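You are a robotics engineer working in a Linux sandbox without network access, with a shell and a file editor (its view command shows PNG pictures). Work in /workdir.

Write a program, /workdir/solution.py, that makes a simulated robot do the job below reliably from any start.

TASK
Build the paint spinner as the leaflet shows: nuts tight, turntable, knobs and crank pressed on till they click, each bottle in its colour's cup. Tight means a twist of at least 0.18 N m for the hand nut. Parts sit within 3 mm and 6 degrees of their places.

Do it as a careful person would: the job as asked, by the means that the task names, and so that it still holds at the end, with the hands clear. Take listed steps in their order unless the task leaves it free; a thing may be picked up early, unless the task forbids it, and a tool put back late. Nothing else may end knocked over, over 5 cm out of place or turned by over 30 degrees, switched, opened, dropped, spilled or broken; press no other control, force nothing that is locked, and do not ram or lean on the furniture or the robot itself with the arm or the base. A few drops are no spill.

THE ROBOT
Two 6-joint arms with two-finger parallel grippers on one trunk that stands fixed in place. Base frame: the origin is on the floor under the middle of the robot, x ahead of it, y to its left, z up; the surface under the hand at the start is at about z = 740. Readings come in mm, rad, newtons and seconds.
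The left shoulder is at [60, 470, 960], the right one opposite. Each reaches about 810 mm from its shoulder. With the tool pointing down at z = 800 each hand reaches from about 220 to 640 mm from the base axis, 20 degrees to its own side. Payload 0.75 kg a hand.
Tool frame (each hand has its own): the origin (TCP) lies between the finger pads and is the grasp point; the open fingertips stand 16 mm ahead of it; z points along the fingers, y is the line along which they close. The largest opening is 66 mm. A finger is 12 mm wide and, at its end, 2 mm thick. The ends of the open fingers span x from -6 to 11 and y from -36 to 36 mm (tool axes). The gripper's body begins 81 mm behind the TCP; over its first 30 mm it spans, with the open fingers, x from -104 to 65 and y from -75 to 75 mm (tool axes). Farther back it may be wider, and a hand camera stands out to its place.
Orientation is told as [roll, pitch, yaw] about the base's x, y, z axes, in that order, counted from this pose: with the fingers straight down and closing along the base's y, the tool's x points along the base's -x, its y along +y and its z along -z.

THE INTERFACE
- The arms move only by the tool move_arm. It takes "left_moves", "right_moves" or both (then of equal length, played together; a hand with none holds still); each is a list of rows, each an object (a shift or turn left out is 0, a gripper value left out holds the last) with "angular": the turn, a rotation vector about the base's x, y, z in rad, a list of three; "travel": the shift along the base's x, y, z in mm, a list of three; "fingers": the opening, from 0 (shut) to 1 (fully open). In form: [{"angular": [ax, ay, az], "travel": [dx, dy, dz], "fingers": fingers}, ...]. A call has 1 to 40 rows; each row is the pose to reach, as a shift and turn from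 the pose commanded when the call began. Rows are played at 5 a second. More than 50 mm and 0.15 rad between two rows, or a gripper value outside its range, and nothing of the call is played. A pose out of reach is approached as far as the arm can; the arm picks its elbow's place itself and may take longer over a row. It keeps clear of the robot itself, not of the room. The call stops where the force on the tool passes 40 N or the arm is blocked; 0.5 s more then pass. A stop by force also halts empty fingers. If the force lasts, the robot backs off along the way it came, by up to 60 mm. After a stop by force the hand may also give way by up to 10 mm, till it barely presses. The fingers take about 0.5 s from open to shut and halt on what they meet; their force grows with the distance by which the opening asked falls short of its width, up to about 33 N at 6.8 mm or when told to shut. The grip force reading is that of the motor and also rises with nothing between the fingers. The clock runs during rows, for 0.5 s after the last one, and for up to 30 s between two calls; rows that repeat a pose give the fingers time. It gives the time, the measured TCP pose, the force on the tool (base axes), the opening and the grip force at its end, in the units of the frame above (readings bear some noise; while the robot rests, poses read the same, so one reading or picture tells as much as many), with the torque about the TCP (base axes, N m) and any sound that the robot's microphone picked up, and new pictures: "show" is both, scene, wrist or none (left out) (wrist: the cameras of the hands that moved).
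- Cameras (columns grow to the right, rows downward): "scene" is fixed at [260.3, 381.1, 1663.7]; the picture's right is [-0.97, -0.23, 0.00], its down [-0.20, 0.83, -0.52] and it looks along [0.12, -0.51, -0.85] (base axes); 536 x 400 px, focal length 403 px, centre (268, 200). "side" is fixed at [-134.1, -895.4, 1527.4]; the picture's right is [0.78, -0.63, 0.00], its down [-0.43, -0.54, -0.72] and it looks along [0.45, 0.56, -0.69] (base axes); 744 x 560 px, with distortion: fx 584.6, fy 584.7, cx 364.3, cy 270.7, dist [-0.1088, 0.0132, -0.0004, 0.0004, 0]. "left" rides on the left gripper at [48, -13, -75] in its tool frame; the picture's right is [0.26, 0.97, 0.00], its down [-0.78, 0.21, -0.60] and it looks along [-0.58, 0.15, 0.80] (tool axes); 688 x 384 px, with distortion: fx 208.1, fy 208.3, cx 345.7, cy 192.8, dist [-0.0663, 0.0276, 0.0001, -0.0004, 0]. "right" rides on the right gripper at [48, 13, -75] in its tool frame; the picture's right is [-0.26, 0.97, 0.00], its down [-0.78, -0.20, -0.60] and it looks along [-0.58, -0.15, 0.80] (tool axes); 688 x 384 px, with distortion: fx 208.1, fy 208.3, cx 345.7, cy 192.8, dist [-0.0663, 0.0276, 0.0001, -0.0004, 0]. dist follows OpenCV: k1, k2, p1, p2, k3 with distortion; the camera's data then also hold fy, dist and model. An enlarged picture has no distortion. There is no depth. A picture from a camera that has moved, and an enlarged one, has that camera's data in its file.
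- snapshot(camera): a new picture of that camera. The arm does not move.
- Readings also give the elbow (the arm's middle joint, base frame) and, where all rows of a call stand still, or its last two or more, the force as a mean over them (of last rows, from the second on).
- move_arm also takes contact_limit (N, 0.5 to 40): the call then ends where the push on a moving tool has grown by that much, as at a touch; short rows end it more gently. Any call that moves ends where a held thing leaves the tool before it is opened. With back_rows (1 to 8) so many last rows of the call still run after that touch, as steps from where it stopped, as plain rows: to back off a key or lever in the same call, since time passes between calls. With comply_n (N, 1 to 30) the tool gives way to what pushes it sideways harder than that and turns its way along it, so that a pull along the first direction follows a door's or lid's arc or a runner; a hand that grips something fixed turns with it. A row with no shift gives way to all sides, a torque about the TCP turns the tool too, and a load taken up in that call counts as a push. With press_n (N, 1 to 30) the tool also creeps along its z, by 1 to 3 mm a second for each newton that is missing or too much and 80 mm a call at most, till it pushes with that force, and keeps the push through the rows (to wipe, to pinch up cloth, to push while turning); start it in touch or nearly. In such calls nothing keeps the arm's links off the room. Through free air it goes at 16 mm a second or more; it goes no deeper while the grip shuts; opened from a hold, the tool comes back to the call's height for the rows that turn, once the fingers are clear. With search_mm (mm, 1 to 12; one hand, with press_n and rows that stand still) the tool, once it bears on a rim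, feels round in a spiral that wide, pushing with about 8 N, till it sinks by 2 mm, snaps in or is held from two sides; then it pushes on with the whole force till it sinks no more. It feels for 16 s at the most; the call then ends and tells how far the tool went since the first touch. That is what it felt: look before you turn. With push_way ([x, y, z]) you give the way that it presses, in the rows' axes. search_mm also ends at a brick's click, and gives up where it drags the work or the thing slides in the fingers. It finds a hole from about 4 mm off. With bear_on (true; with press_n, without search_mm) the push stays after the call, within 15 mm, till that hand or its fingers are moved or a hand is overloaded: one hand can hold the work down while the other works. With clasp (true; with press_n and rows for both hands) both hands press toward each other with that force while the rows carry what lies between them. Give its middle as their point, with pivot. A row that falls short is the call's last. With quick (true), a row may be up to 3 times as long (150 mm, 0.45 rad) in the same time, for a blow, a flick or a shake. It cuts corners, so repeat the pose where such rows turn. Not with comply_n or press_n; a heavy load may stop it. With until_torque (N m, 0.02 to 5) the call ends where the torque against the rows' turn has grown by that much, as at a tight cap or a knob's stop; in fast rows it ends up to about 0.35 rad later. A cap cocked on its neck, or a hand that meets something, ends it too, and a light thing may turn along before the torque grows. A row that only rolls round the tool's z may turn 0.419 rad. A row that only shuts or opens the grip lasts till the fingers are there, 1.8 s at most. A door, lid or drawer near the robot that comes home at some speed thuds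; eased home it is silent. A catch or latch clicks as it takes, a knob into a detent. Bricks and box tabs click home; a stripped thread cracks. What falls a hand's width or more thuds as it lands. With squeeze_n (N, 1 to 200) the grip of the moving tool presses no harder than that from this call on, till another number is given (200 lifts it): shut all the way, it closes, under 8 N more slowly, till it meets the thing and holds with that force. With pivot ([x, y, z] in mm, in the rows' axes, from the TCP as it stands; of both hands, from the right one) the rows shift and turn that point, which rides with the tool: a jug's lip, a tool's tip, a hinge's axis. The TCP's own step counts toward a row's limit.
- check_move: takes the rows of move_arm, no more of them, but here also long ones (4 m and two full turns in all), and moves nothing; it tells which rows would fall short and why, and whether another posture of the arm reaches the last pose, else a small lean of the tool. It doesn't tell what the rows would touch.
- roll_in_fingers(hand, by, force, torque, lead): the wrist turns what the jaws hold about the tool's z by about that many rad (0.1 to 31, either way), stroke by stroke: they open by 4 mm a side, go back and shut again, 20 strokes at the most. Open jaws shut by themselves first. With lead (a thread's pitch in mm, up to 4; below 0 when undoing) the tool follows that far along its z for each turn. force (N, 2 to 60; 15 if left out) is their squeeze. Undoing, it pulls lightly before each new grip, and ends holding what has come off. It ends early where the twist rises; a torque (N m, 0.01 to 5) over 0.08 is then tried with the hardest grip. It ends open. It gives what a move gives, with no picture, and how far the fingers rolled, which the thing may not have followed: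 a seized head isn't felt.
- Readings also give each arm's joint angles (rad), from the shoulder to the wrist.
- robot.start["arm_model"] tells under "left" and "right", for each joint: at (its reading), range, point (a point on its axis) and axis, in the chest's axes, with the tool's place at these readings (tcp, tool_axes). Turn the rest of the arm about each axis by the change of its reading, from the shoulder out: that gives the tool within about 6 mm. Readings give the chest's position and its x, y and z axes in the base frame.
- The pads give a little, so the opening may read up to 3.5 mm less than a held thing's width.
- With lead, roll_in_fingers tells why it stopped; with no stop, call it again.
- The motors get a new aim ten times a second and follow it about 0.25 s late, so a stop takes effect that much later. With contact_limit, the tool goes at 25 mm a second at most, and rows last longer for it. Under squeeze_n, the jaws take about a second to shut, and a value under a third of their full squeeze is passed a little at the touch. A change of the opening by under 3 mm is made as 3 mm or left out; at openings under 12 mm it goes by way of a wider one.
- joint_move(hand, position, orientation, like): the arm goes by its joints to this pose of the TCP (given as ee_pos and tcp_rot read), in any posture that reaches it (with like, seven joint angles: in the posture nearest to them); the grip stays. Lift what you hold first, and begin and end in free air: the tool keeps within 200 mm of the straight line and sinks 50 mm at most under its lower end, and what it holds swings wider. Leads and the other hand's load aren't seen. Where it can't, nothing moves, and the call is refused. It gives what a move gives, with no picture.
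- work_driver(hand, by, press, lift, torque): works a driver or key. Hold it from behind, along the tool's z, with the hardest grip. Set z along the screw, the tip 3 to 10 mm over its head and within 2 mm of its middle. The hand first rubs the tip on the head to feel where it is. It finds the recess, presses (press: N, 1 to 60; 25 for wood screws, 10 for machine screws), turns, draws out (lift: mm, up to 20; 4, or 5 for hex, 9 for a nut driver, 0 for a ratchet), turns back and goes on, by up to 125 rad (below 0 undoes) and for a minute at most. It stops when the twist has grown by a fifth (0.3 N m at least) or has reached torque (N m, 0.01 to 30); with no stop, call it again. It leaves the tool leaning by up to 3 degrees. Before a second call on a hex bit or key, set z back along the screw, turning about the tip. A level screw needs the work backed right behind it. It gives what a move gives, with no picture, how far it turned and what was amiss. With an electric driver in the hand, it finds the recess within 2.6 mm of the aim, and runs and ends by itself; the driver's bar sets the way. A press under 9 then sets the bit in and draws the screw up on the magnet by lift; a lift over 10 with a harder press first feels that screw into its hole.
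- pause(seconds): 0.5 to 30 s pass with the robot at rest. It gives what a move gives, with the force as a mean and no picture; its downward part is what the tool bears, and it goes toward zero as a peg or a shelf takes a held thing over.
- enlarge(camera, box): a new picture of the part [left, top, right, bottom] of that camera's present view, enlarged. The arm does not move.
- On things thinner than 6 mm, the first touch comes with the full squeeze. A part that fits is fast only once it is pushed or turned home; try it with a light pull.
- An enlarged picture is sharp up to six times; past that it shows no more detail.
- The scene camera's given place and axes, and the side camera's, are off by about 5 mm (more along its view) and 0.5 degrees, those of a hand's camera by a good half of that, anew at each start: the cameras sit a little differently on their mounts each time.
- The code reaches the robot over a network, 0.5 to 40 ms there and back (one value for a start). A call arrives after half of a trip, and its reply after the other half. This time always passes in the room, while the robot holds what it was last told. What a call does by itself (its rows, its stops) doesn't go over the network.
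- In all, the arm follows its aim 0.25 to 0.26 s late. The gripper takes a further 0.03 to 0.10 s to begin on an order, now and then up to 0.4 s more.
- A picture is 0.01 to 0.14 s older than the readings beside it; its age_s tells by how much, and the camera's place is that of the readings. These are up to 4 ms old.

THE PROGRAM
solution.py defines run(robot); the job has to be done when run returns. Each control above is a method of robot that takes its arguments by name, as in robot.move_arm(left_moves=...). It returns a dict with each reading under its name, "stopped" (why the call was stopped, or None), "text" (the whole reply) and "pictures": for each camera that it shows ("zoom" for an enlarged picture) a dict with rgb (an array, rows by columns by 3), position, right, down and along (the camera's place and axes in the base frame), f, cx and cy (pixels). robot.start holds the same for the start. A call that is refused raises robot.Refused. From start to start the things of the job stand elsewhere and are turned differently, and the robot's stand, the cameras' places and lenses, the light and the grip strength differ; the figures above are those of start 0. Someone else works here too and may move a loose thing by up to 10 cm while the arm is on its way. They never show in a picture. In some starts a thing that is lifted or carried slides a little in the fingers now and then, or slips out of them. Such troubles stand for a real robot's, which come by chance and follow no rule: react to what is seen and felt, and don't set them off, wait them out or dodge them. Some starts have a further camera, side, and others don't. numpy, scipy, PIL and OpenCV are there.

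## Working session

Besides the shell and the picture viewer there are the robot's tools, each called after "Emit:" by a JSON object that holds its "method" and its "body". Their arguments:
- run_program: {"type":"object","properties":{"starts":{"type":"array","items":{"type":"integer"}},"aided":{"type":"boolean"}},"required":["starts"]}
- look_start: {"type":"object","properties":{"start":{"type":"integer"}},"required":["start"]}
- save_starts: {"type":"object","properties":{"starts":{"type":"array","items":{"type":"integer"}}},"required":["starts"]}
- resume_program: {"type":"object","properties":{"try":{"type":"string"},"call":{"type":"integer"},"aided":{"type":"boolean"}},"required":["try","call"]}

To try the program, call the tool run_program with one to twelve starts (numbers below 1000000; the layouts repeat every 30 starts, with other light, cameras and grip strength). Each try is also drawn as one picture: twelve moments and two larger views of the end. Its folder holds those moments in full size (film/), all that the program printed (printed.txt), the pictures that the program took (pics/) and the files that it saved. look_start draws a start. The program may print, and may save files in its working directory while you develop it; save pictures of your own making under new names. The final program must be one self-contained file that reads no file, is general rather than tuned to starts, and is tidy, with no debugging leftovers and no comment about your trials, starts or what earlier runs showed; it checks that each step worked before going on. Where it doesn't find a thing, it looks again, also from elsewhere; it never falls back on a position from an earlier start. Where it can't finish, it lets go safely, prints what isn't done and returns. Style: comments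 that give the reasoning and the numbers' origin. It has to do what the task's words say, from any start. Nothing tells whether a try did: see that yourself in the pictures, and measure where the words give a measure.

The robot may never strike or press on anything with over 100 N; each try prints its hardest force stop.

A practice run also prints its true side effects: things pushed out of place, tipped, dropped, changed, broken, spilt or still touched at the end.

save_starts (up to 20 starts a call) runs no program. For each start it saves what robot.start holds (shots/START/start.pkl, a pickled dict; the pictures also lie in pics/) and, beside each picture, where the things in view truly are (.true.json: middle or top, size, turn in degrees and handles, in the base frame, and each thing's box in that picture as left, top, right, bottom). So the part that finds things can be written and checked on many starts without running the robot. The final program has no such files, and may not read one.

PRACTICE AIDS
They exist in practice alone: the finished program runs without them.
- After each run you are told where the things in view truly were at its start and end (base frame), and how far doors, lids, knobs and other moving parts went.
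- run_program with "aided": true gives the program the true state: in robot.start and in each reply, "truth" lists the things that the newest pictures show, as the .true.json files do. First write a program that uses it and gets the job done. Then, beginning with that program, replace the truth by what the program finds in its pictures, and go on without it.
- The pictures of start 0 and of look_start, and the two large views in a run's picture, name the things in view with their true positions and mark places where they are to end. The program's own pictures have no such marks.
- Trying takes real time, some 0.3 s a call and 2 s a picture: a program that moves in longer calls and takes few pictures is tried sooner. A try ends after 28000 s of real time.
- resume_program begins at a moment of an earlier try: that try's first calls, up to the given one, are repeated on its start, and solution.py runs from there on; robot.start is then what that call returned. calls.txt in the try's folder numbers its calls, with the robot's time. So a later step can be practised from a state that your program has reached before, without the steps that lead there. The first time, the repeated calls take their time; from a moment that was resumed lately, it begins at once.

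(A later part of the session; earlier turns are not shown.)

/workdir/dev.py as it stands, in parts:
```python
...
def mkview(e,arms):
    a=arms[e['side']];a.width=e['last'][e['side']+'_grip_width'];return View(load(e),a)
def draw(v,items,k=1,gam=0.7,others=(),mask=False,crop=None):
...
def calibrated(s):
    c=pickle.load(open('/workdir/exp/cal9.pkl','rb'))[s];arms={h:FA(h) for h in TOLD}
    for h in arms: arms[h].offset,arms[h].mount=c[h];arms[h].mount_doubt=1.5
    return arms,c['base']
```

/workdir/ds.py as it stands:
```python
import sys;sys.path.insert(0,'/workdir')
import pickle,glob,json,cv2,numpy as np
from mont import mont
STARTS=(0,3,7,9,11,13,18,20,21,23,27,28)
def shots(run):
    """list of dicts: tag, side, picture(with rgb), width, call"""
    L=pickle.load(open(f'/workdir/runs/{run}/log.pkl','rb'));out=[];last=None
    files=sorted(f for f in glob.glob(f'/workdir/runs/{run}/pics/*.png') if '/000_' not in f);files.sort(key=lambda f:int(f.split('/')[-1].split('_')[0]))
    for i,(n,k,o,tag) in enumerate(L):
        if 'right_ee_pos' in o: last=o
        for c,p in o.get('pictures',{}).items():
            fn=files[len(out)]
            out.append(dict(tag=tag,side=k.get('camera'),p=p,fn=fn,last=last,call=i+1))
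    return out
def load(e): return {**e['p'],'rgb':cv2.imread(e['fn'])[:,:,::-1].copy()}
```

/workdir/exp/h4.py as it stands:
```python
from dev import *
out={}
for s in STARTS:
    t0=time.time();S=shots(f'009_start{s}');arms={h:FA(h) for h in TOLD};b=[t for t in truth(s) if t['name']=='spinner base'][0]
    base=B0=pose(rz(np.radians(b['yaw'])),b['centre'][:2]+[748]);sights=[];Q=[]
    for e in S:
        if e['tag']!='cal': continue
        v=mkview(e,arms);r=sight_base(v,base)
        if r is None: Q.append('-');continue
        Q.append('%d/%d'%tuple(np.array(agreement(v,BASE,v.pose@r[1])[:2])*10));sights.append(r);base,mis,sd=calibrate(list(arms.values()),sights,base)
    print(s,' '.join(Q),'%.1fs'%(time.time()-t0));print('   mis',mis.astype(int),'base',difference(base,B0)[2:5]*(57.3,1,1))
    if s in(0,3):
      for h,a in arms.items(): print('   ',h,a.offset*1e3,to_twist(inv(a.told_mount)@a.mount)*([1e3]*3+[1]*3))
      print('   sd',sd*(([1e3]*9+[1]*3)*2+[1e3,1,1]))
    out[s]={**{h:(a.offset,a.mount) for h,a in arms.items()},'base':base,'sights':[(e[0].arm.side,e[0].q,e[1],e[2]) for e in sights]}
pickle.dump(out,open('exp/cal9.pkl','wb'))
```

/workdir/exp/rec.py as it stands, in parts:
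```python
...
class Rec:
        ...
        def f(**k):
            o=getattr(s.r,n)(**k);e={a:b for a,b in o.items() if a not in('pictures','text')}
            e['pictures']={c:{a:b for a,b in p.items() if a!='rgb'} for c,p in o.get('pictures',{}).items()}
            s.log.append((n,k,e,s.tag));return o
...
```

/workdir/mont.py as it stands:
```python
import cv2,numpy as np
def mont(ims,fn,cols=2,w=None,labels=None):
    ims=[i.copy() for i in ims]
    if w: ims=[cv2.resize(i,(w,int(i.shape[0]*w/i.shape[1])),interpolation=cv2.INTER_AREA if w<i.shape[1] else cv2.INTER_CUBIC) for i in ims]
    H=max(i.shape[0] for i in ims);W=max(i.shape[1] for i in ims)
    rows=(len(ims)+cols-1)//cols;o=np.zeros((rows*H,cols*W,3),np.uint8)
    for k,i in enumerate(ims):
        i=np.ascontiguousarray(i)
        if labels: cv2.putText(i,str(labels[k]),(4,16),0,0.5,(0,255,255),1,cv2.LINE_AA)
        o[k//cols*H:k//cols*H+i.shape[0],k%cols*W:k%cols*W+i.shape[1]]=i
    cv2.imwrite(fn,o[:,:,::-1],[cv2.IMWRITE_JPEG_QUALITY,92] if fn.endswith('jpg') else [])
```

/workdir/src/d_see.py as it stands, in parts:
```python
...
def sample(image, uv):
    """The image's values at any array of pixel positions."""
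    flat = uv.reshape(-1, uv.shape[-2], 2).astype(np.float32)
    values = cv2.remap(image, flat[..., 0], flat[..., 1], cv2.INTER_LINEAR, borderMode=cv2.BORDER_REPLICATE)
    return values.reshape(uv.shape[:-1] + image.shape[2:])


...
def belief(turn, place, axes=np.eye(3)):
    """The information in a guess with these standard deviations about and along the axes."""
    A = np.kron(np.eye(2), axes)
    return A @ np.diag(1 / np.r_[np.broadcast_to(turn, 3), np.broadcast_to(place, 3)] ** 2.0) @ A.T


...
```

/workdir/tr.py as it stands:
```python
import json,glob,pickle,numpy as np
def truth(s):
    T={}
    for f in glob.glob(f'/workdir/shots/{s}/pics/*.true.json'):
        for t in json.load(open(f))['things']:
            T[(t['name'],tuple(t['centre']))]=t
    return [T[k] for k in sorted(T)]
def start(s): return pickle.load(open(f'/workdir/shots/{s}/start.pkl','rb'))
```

```bash
cd /workdir && sed -i 's/flat = uv.reshape(-1, uv.shape\[-2\], 2).astype(np.float32)/flat = uv.reshape(len(uv), -1, 2).astype(np.float32)/' src/d_see.py && cp dev.py exp/dev.py && rm dev.py && cp ds.py exp/ds.py && python3 exp/h4.py
```

```text
0 8/6 8/6 8/4 8/6 9/6 9/6 9/6 7/6 8/5 8/5 5/5 7/4 6/5 8/6 6/5 6/5 5/5 8/4 5/4 7/5 3.4s
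   mis [  4   3   5   1   7   2  17   2   2   1 475  25 315  15  13  23 433  22 501  34] base [ 0.01 -1.48  1.59]
    right [-11.59   3.97  -3.9   33.68  13.16 -26.84] [ 2.44  2.66  1.63 -0.49 -2.8  -1.06]
    left [ -3.17   9.3   -4.21   6.39   1.42 -23.31] [-2.68  0.69 -0.12  0.86  0.76 -6.2 ]
   sd [2.73 1.81 2.41 0.8  1.33 6.47 0.96 3.6  4.8  0.45 0.36 0.39 1.3  4.59 4.85 2.   1.63 6.63 1.25 3.65 4.8  0.61 0.83 1.39 1.66 0.6  1.04]
3 8/6 7/4 8/4 8/5 8/6 8/6 8/4 8/5 8/4 8/6 5/4 6/5 5/4 8/5 5/5 7/4 - 7/5 - - 3.2s
   mis [  1   6   4   1  28   5   2   1  11   0 164 107 139 129 397  14 132] base [0.01 0.3  3.61]
    right [ 1.45  4.13 -8.69  9.93 10.43 -5.27] [ 1.63  1.65  0.4   3.05  1.17 -6.31]
    left [ -1.49 -38.25  43.85  -8.53 -44.53  30.98] [ 6.11 -1.3  -1.67  5.06  1.99 -0.66]
   sd [3.19 2.23 2.76 0.97 1.2  6.28 0.88 3.59 4.79 0.44 0.38 0.51 1.72 7.56 8.15 2.88 2.77 7.13 2.25 3.78 4.92 0.95 1.19 2.11 2.77 0.9  1.63]
7 8/5 6/4 8/5 7/4 9/5 8/6 9/4 8/5 8/5 8/6 7/4 7/5 8/4 8/5 7/4 5/5 5/4 8/4 - 8/5 3.3s
   mis [  5 122  13   5  11   4   4   3  13   2  15  53  17  16  13 294  78  43  21] base [-0.31  2.09  0.68]
9 9/5 9/4 8/4 7/5 8/4 9/5 9/5 8/6 8/5 8/6 - 6/5 - 6/5 - - - 7/4 5/5 - 3.3s
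   mis [  5   1   1   3   5   3   2   4   7   1   0  41  19 345] base [-0.61  3.33 -5.02]
11 5/4 8/4 - 8/5 7/5 8/6 8/6 8/5 5/4 8/5 7/4 8/4 8/5 7/6 - 7/5 7/4 8/4 - 8/4 3.3s
   mis [130   0   2  11   4   6   4 116   0  17   4   4   9   2  22   2  14] base [-0.72 -0.97 -5.4 ]
13 8/5 6/4 8/5 8/5 8/5 8/4 8/4 8/6 8/4 8/6 7/5 8/5 8/4 9/6 8/4 8/5 8/4 9/5 - 8/5 3.4s
   mis [  4 215   5   1  11   2   6   2  11   2  40   6   4   2   0   1   2   1   3] base [-0.68 -3.86 -5.43]
18 7/5 8/5 8/4 8/6 7/6 8/6 7/5 8/6 - 8/6 6/4 6/6 7/5 8/6 6/5 7/4 6/5 8/5 - 8/4 3.3s
   mis [ 25   9   3   1  18   2  11   5   2  19  91  24  17 350   3 341  14  32] base [-0.4  -6.41 -4.11]
20 9/5 8/4 8/5 8/6 9/5 8/4 9/4 8/6 8/5 8/6 - 8/5 8/5 8/5 7/4 8/5 7/4 9/5 - 7/5 3.3s
   mis [4 0 4 2 6 5 2 1 5 2 6 8 3 7 2 5 2 1] base [ 0.68 -1.2   2.03]
21 9/5 5/4 8/6 8/6 9/4 8/5 9/4 8/7 8/5 8/6 7/5 8/5 8/4 8/6 7/5 8/5 7/5 9/4 - 8/4 3.3s
   mis [  3 104   9   2  17   2   1   2  12   0  33  19   6   9  12   4  27   4  10] base [0.55 1.68 0.57]
23 8/4 - - 8/6 7/4 8/5 8/6 5/4 8/5 5/4 - 6/5 7/5 6/4 6/4 5/5 8/4 5/4 7/4 3.2s
   mis [  7   0  20   1   2 703   6  26  21  74  43  47 194  14 384 194] base [-0.14  7.38 -8.18]
27 7/5 8/4 - 8/4 8/4 8/4 9/4 8/4 8/5 9/5 7/5 8/5 8/5 8/6 7/4 9/6 8/4 9/6 - 8/6 3.3s
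   mis [28  1  3  9  2  5  7 19  7 22  7  9  6 10  2  4  1  6] base [0.6  0.8  1.39]
28 8/6 8/5 8/4 7/6 9/6 8/5 9/6 8/6 7/4 8/6 6/4 7/6 8/4 8/6 7/5 7/5 - 7/5 6/5 8/4 3.3s
   mis [ 0  0  2  1  3  3  2  2  6  3  4 23  8  4 13  9  3 72 36] base [0.09 0.92 0.37]
```

```bash
cd /workdir && cat > exp/h5.py <<'E'
from dev import *
ims=[]
for s,idx in((0,(10,12,16)),(3,(12,14,18))):
    arms,base=calibrated(s);S=[e for e in shots(f'009_start{s}') if e['tag']=='cal']
    for i in idx:
        v=mkview(S[i],arms);M,_=fit([v],BASE,base,belief(0.1,25));ims.append(draw(v,[(BASE,M)],1.3,mask=True))
mont(ims,'v/a.jpg',2)
E
python3 exp/h5.py
```

```text
(no output)
```

View /workdir/v/a.jpg

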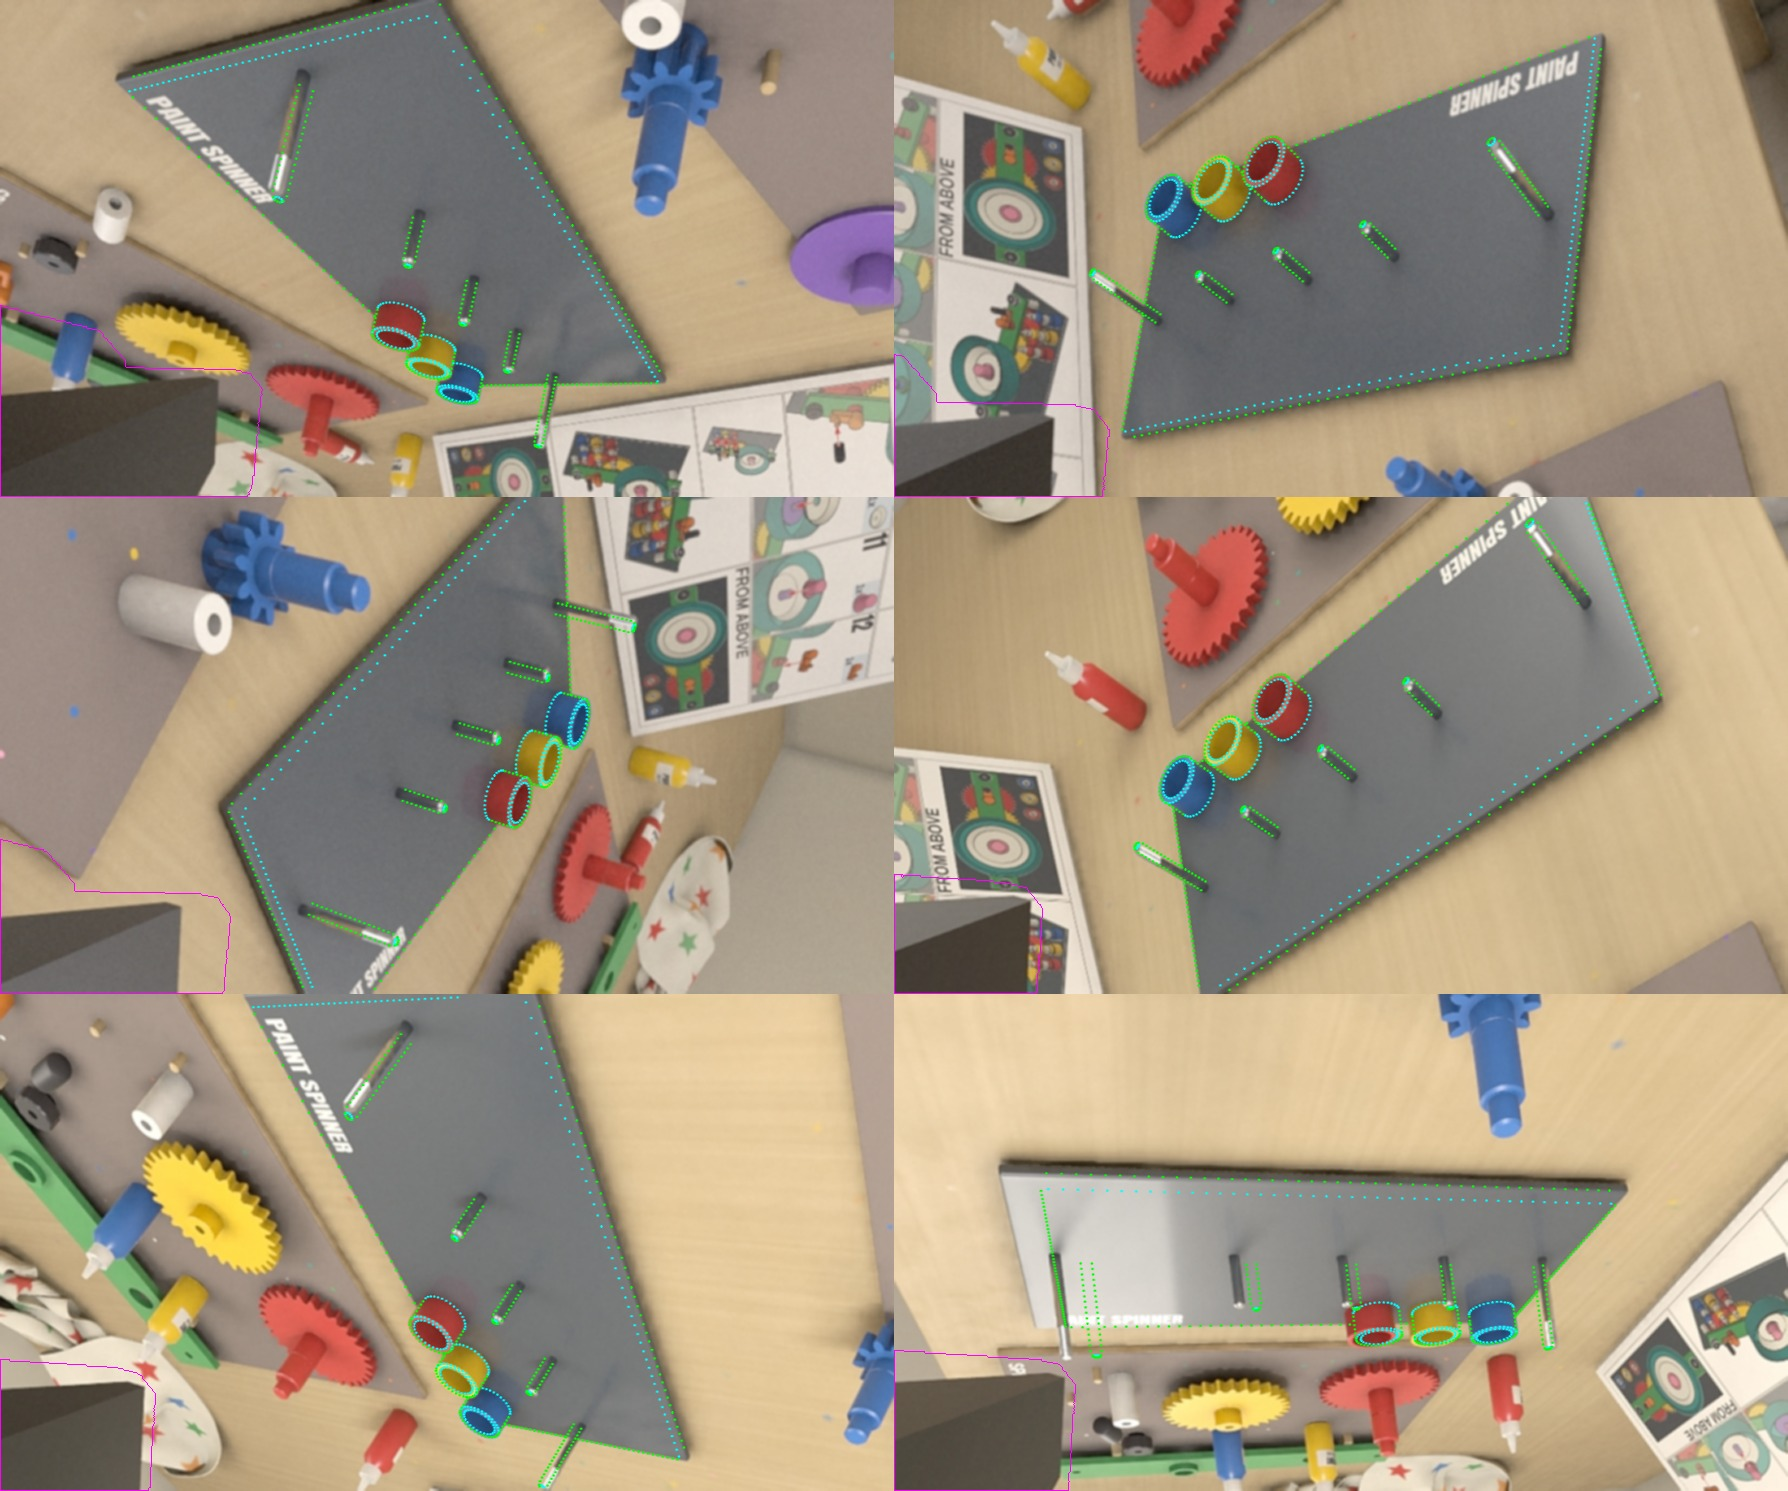

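```bash
cd /workdir && cat > exp/h6.py <<'E'
from dev import *
for s in STARTS:
    S=shots(f'009_start{s}');o='%2d'%s
    for h in('right','left'):
        W=[]
        for e in S:
            if e['side']==h and e['tag']=='cal':
                im=load(e)['rgb'];H,Sa,V=cv2.split(cv2.cvtColor(im.astype(np.float32)/255,cv2.COLOR_RGB2HSV));m=(H>22)&(H<60)&(Sa>0.25)&(Sa<0.65)&(V>0.3)
                W.append(np.median(im[m],0))
        W=np.array(W);w=np.median(W,0);o+='  %s rgb %s R/G %.2f(%.3f) B/G %.2f(%.3f) G %d..%d'%(h[0],w.astype(int),w[0]/w[1],(W[:,0]/W[:,1]).std(),w[2]/w[1],(W[:,2]/W[:,1]).std(),W[:,1].min(),W[:,1].max())
    print(o)
E
python3 exp/h6.py
```

```text
 0  r rgb [150 125  93] R/G 1.20(0.008) B/G 0.74(0.004) G 115..139  l rgb [161 133  95] R/G 1.21(0.005) B/G 0.72(0.005) G 124..143
 3  r rgb [175 154 109] R/G 1.14(0.005) B/G 0.71(0.006) G 145..164  l rgb [185 154 108] R/G 1.20(0.008) B/G 0.70(0.013) G 139..178
 7  r rgb [181 155 113] R/G 1.17(0.003) B/G 0.73(0.005) G 140..166  l rgb [171 146 104] R/G 1.17(0.002) B/G 0.72(0.006) G 132..155
 9  r rgb [156 126  87] R/G 1.24(0.005) B/G 0.69(0.014) G 122..146  l rgb [138 110  75] R/G 1.25(0.016) B/G 0.69(0.014) G 97..126
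11  r rgb [166 141 102] R/G 1.18(0.002) B/G 0.72(0.006) G 132..152  l rgb [177 147 111] R/G 1.20(0.005) B/G 0.75(0.005) G 129..159
13  r rgb [171 145 106] R/G 1.18(0.004) B/G 0.73(0.007) G 128..159  l rgb [159 135  99] R/G 1.17(0.007) B/G 0.73(0.006) G 122..146
18  r rgb [150 128  92] R/G 1.17(0.006) B/G 0.72(0.003) G 122..142  l rgb [146 122  86] R/G 1.20(0.006) B/G 0.70(0.004) G 117..126
20  r rgb [163 139 104] R/G 1.18(0.005) B/G 0.75(0.002) G 133..156  l rgb [127 112  85] R/G 1.13(0.006) B/G 0.76(0.004) G 98..125
21  r rgb [136 122  92] R/G 1.12(0.005) B/G 0.76(0.004) G 111..129  l rgb [148 126  91] R/G 1.17(0.007) B/G 0.72(0.003) G 116..141
23  r rgb [155 127  89] R/G 1.22(0.007) B/G 0.70(0.007) G 116..131  l rgb [148 117  81] R/G 1.27(0.020) B/G 0.69(0.011) G 106..136
27  r rgb [184 163 122] R/G 1.13(0.003) B/G 0.75(0.005) G 146..181  l rgb [174 154 114] R/G 1.13(0.003) B/G 0.74(0.006) G 138..161
28  r rgb [157 134  99] R/G 1.17(0.006) B/G 0.74(0.005) G 131..153  l rgb [138 123  93] R/G 1.12(0.005) B/G 0.75(0.006) G 107..132
```

```bash
cd /workdir && ls && ls src exp && wc -l src/*.py
```

```text
ds.py
exp
mont.py
pics
runs
shots
solution.py
src
start0
tr.py
v
exp:
cal.pkl
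cal9.pkl
dev.py
ds.py
e1.py
e2.py
e3.py
e4.py
e5.py
fake.py
g1.py
g2.py
g3.py
g4.py
g5.py
g5f.py
g6.py
g7.py
g8.py
geo.py
h1.py
h2.py
h3.py
h4.py
h5.py
h6.py
k0.py
kin.pkl
rec.py

src:
a_geom.py
b_shape.py
c_arm.py
c_parts.py
d_see.py
e_cal.py
   93 src/a_geom.py
  119 src/b_shape.py
  180 src/c_arm.py
   23 src/c_parts.py
  204 src/d_see.py
   55 src/e_cal.py
  674 total
```

```bash
cd /workdir && cat src/a_geom.py src/b_shape.py src/c_parts.py
```

```text
import numpy as np
import cv2
from scipy.spatial.transform import Rotation


# ---------------------------------------------------------------------------------------------
# Poses are 4 x 4 matrices in mm. A twist is (turn in rad, shift in mm).
# ---------------------------------------------------------------------------------------------

UPWARD = np.array([0.0, 0.0, 1.0])


def rx(a):
    c, s = np.cos(a), np.sin(a)
    return np.array([[1, 0, 0], [0, c, -s], [0, s, c]])


def ry(a):
    c, s = np.cos(a), np.sin(a)
    return np.array([[c, 0, s], [0, 1, 0], [-s, 0, c]])


def rz(a):
    c, s = np.cos(a), np.sin(a)
    return np.array([[c, -s, 0], [s, c, 0], [0, 0, 1]])


def rot(vector):
    return cv2.Rodrigues(np.array(vector, float))[0]


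def rotvec(R):
    return Rotation.from_matrix(R[:3, :3]).as_rotvec()


def pose(R=None, p=(0, 0, 0)):
    M = np.eye(4)
    if R is not None:
        M[:3, :3] = R
    M[:3, 3] = p
    return M


def shift(x=0.0, y=0.0, z=0.0):
    return pose(None, (x, y, z))


def inv(M):
    return pose(M[:3, :3].T, -M[:3, :3].T @ M[:3, 3])


def apply(M, X):
    return np.asarray(X) @ M[:3, :3].T + M[:3, 3]


def from_twist(d):
    return pose(rot(d[:3]), d[3:])


def to_twist(M):
    return np.r_[rotvec(M), M[:3, 3]]


def adjoint(M):
    """Turns a small twist given in the frame M into the same motion in the parent frame."""
    R, (x, y, z) = M[:3, :3], M[:3, 3]
    A = np.zeros((6, 6))
    A[:3, :3] = A[3:, 3:] = R
    A[3:, :3] = np.array([[0, -z, y], [z, 0, -x], [-y, x, 0]]) @ R
    return A


def unit(v):
    v = np.asarray(v, float)
    return v / np.maximum(np.linalg.norm(v, axis=-1, keepdims=True), 1e-12)


def wrap(a, period=2 * np.pi):
    return (a + period / 2) % period - period / 2


def heading(v):
    return np.arctan2(v[1], v[0])


def swing(a, b):
    """The smallest turn that takes the direction a to b."""
    axis = np.cross(a, b)
    return rot(unit(axis) * np.arctan2(np.linalg.norm(axis), np.dot(a, b)))


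def tilt_of(M):
    return np.arccos(np.clip(M[2, 2], -1, 1))


# ---------------------------------------------------------------------------------------------
# Shapes: turned solids, blocks and toothed discs, with their edges as a camera sees them.
# ---------------------------------------------------------------------------------------------

class Shape:
    def __init__(self):
        self.cones = np.zeros((0, 6))       # x, y, r0, z0, r1, z1: the surfaces that hide things
        self.boxes = np.zeros((0, 6))       # low corner, high corner
        self.cone_colours, self.box_colours, self.lathes, self.lines = [], [], [], []

    def lathe(self, profile, colour, at=(0, 0), skip=()):
        """A turned solid. The profile's (r, z) points run outward, upward and back inward;
        skip lists the points at which the picture shows no edge."""
        P = np.array(profile, float)
        step = unit(np.diff(P, axis=0))
        self.lathes.append((np.array(at, float), P, np.c_[step[:, 1], -step[:, 0]], colour, set(skip)))
        self.cones = np.r_[self.cones, np.c_[np.tile(at, (len(P) - 1, 1)), P[:-1], P[1:]]]
        self.cone_colours += [colour] * (len(P) - 1)
        return self

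    def prism(self, outline, z0, z1, colour, uprights=True):
        """The edges of a flat part, from its anticlockwise outline."""
        A = np.array(outline, float)
        B = np.roll(A, -1, 0)
        side = np.c_[unit(B - A)[:, ::-1] * (1, -1), np.zeros(len(A))]
        up = np.tile(UPWARD, (len(A), 1))
        level = lambda P, z: np.c_[P, np.full(len(P), z)]
        self.lines.append((level(A, z1), level(B, z1), side, up, colour))
        self.lines.append((level(A, z0), level(B, z0), side, -up, colour))
        if uprights:
            self.lines.append((level(A, z0), level(A, z1), side, np.roll(side, 1, 0), colour))
        return self

    def block(self, low, high, colour):
        (x0, y0, z0), (x1, y1, z1) = low, high
        self.boxes = np.r_[self.boxes, [[*low, *high]]]
        self.box_colours.append(colour)
        return self.prism([(x0, y0), (x1, y0), (x1, y1), (x0, y1)], z0, z1, colour)

    def teeth(self, count, flank, z0, z1, colour):
        """A toothed disc; flank lists (radius, half width of a tooth) from root to tip."""
        half = [(r, np.arcsin(w / r)) for r, w in flank]
        tooth = [(r, -a) for r, a in half] + half[::-1]
        outline = [(r * np.cos(a + k), r * np.sin(a + k))
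                   for k in np.arange(count) * 2 * np.pi / count for r, a in tooth]
        r = flank[0][0] - 0.2
        self.cones = np.r_[self.cones, [[0, 0, 0, z0, r, z0], [0, 0, r, z0, r, z1], [0, 0, r, z1, 0, z1]]]
        self.cone_colours += [colour] * 3
        return self.prism(outline, z0, z1, colour, uprights=False)

    def edges(self, eye, spacing):
        """Points on the creases and outlines that face the eye (given in the shape's frame).
        Returns their places, directions, outward normals (zero for a crease) and colours."""
        out = []
        for at, P, N, colour, skip in self.lathes:
            e = eye - np.r_[at, 0]
            for i, (r, z) in enumerate(P):
                if r < 0.5 or i in skip:
                    continue
                na, nb = N[max(i - 1, 0)], N[min(i, len(N) - 1)]
                count = int(np.clip(2 * np.pi * r / spacing, 10, 120))
                a = (np.arange(count) + 0.5) * 2 * np.pi / count
                c, s = np.cos(a), np.sin(a)
                X = np.c_[r * c, r * s, np.full(count, z)]
                Na, Nb = (np.c_[n[0] * c, n[0] * s, np.full(count, n[1])] for n in (na, nb))
                fa, fb = ((e - X) * Na).sum(1) > 0, ((e - X) * Nb).sum(1) > 0
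                keep = (fa | fb) if na @ nb < 0.75 or i in (0, len(P) - 1) else (fa != fb)
                out.append(((X + np.r_[at, 0])[keep], np.c_[-s, c, 0 * c][keep],
                            ((Na + Nb) * (fa != fb)[:, None])[keep], colour))
            for a, b, (nr, nz) in zip(P[:-1], P[1:], N):
                cos = (nr * a[0] + nz * (a[1] - e[2])) / (nr * np.hypot(e[0], e[1]) + 1e-9)
                if nr < 0.05 or abs(cos) >= 1:
                    continue
                count = max(1, int(round(np.linalg.norm(b - a) / spacing)))
                r, z = (a + np.outer((np.arange(count) + 0.5) / count, b - a)).T
                for turn in heading(e) + np.array([-1, 1]) * np.arccos(cos):
                    c, s = np.cos(turn), np.sin(turn)
                    along = unit([(b - a)[0] * c, (b - a)[0] * s, (b - a)[1]])
                    out.append((np.c_[r * c + at[0], r * s + at[1], z], np.tile(along, (count, 1)),
                                np.tile([nr * c, nr * s, nz], (count, 1)), colour))
        for A, B, Na, Nb, colour in self.lines:
            fa, fb = ((eye - A) * Na).sum(1) > 0, ((eye - A) * Nb).sum(1) > 0
            count = np.clip(np.round(np.linalg.norm(B - A, axis=1) / spacing), 1, 45).astype(int) * (fa | fb)
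            k = np.repeat(np.arange(len(A)), count)
            share = (np.arange(len(k)) - np.repeat(np.cumsum(count) - count, count) + 0.5) / count[k]
            out.append((A[k] + (B - A)[k] * share[:, None], unit(B - A)[k],
                        ((Na + Nb) * (fa != fb)[:, None])[k], colour))
        return (*(np.concatenate([o[k] for o in out]) for k in range(3)),
                np.concatenate([np.full(len(o[0]), o[3]) for o in out]))

    def hit(self, eye, rays, colours=None):
        """The least t at which eye + t * ray meets the shape, inf where it doesn't. With a colour
        for each ray, only the surfaces of that colour count."""
        t = np.full((len(rays), len(self.cones) + len(self.boxes)), np.inf)
        rays = np.where(abs(rays) < 1e-9, 1e-9, rays)
        dx, dy, dz = rays.T[:, :, None]
        x, y, r0, z0, r1, z1 = self.cones.T
        ex, ey, flat = eye[0] - x, eye[1] - y, abs(z1 - z0) < 1e-6
        with np.errstate(all="ignore"):
            level = (z0 - eye[2]) / dz
            r = np.hypot(ex + level * dx, ey + level * dy)
            best = np.where(flat & (level > 0) & ((r - r0) * (r - r1) <= 0), level, np.inf)
            k = (r1 - r0) / (z1 - z0)
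            r = r0 + k * (eye[2] - z0)
            a, b = dx * dx + dy * dy - (k * dz) ** 2, ex * dx + ey * dy - r * k * dz
            root = np.sqrt(b * b - a * (ex * ex + ey * ey - r * r))
            for s in ((-b - root) / a, (-b + root) / a):
                z = eye[2] + s * dz
                best = np.minimum(best, np.where(~flat & (s > 0) & ((z - z0) * (z - z1) <= 0), s, np.inf))
        t[:, :len(self.cones)] = best
        for k, box in enumerate(self.boxes):
            ta, tb = (box[:3] - eye) / rays, (box[3:] - eye) / rays
            near, far = np.minimum(ta, tb).max(1), np.maximum(ta, tb).min(1)
            t[:, len(self.cones) + k] = np.where((near <= far) & (near > 0), near, np.inf)
        if colours is not None:
            t[colours[:, None] != np.array(self.cone_colours + self.box_colours)] = np.inf
        return t.min(1)
TABLE=740
def colour_match(name,h,s,v):
    band=lambda mid,half: ramp(abs(wrap(h-mid,360)),half+6,half-2)
    if name=='red': return band(358,12)*ramp(s,.45,.6)
    if name=='yellow': return band(47,9)*ramp(s,.6,.75)
    if name=='blue': return band(215,15)*ramp(s,.42,.58)
    if name=='plate': return ramp(v,.5,.4)*np.maximum(ramp(s,.2,.12),band(205,60)*ramp(s,.5,.4))
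    if name=='steel': return 0*h
def finger_blocks(opening,doubt):
    out=[]
    for sg in(-1,1):
        for pts in ([(x,u,z) for z,xs,us in((17,(-6,7),(0,2)),(-35,(-20,22),(0,22))) for x in xs for u in us],[(x,u,z) for z in(-28,-65) for x in(-20,27) for u in(0,22)]):
            P=np.array(pts,float);P[:,1]=sg*(P[:,1]+opening/2)
            out.append((P[:,None]+doubt*np.r_[np.eye(3),-np.eye(3)]).reshape(-1,3))
    return out
def base_shape(p):
    s=Shape().block((-p['a'],-p['b'],-p['t']),(p['a'],p['b'],-0.3),'plate');s.lines=s.lines[:2]
    for x in(p['xs'],(p['xs']+p['xc'])/2,p['xc']): s.lathe([(p['rp'],0),(p['rp'],p['hp']-2),(p['rp']-1.5,p['hp']),(0,p['hp'])],'steel',(x,p['y']),skip=(0,1))
    for x in(-p['xp'],p['xp']): s.lathe([(p['rq'],0),(p['rq'],p['hq']-1.5),(p['rq']-1.2,p['hq']),(0,p['hq'])],'steel',(x,p['y']),skip=(0,1))
    for k,c in enumerate(('red','yellow','blue')): s.lathe([(p['ro'],0),(p['ro'],p['hc']),(p['ri'],p['hc']),(p['ri'],0)],c,(p['x0']+k*p['dx'],p['yc']),skip=(3,))
    return s
BP=dict(a=154.7,b=84.8,t=8,xs=-45.1,xc=75.3,rp=3,hp=28.2,y=10.1,xp=137.55,rq=3,hq=54.5,ro=15.8,ri=12.6,hc=17.5,x0=48.2,dx=42.1,yc=-63)
BASE=base_shape(BP)
```

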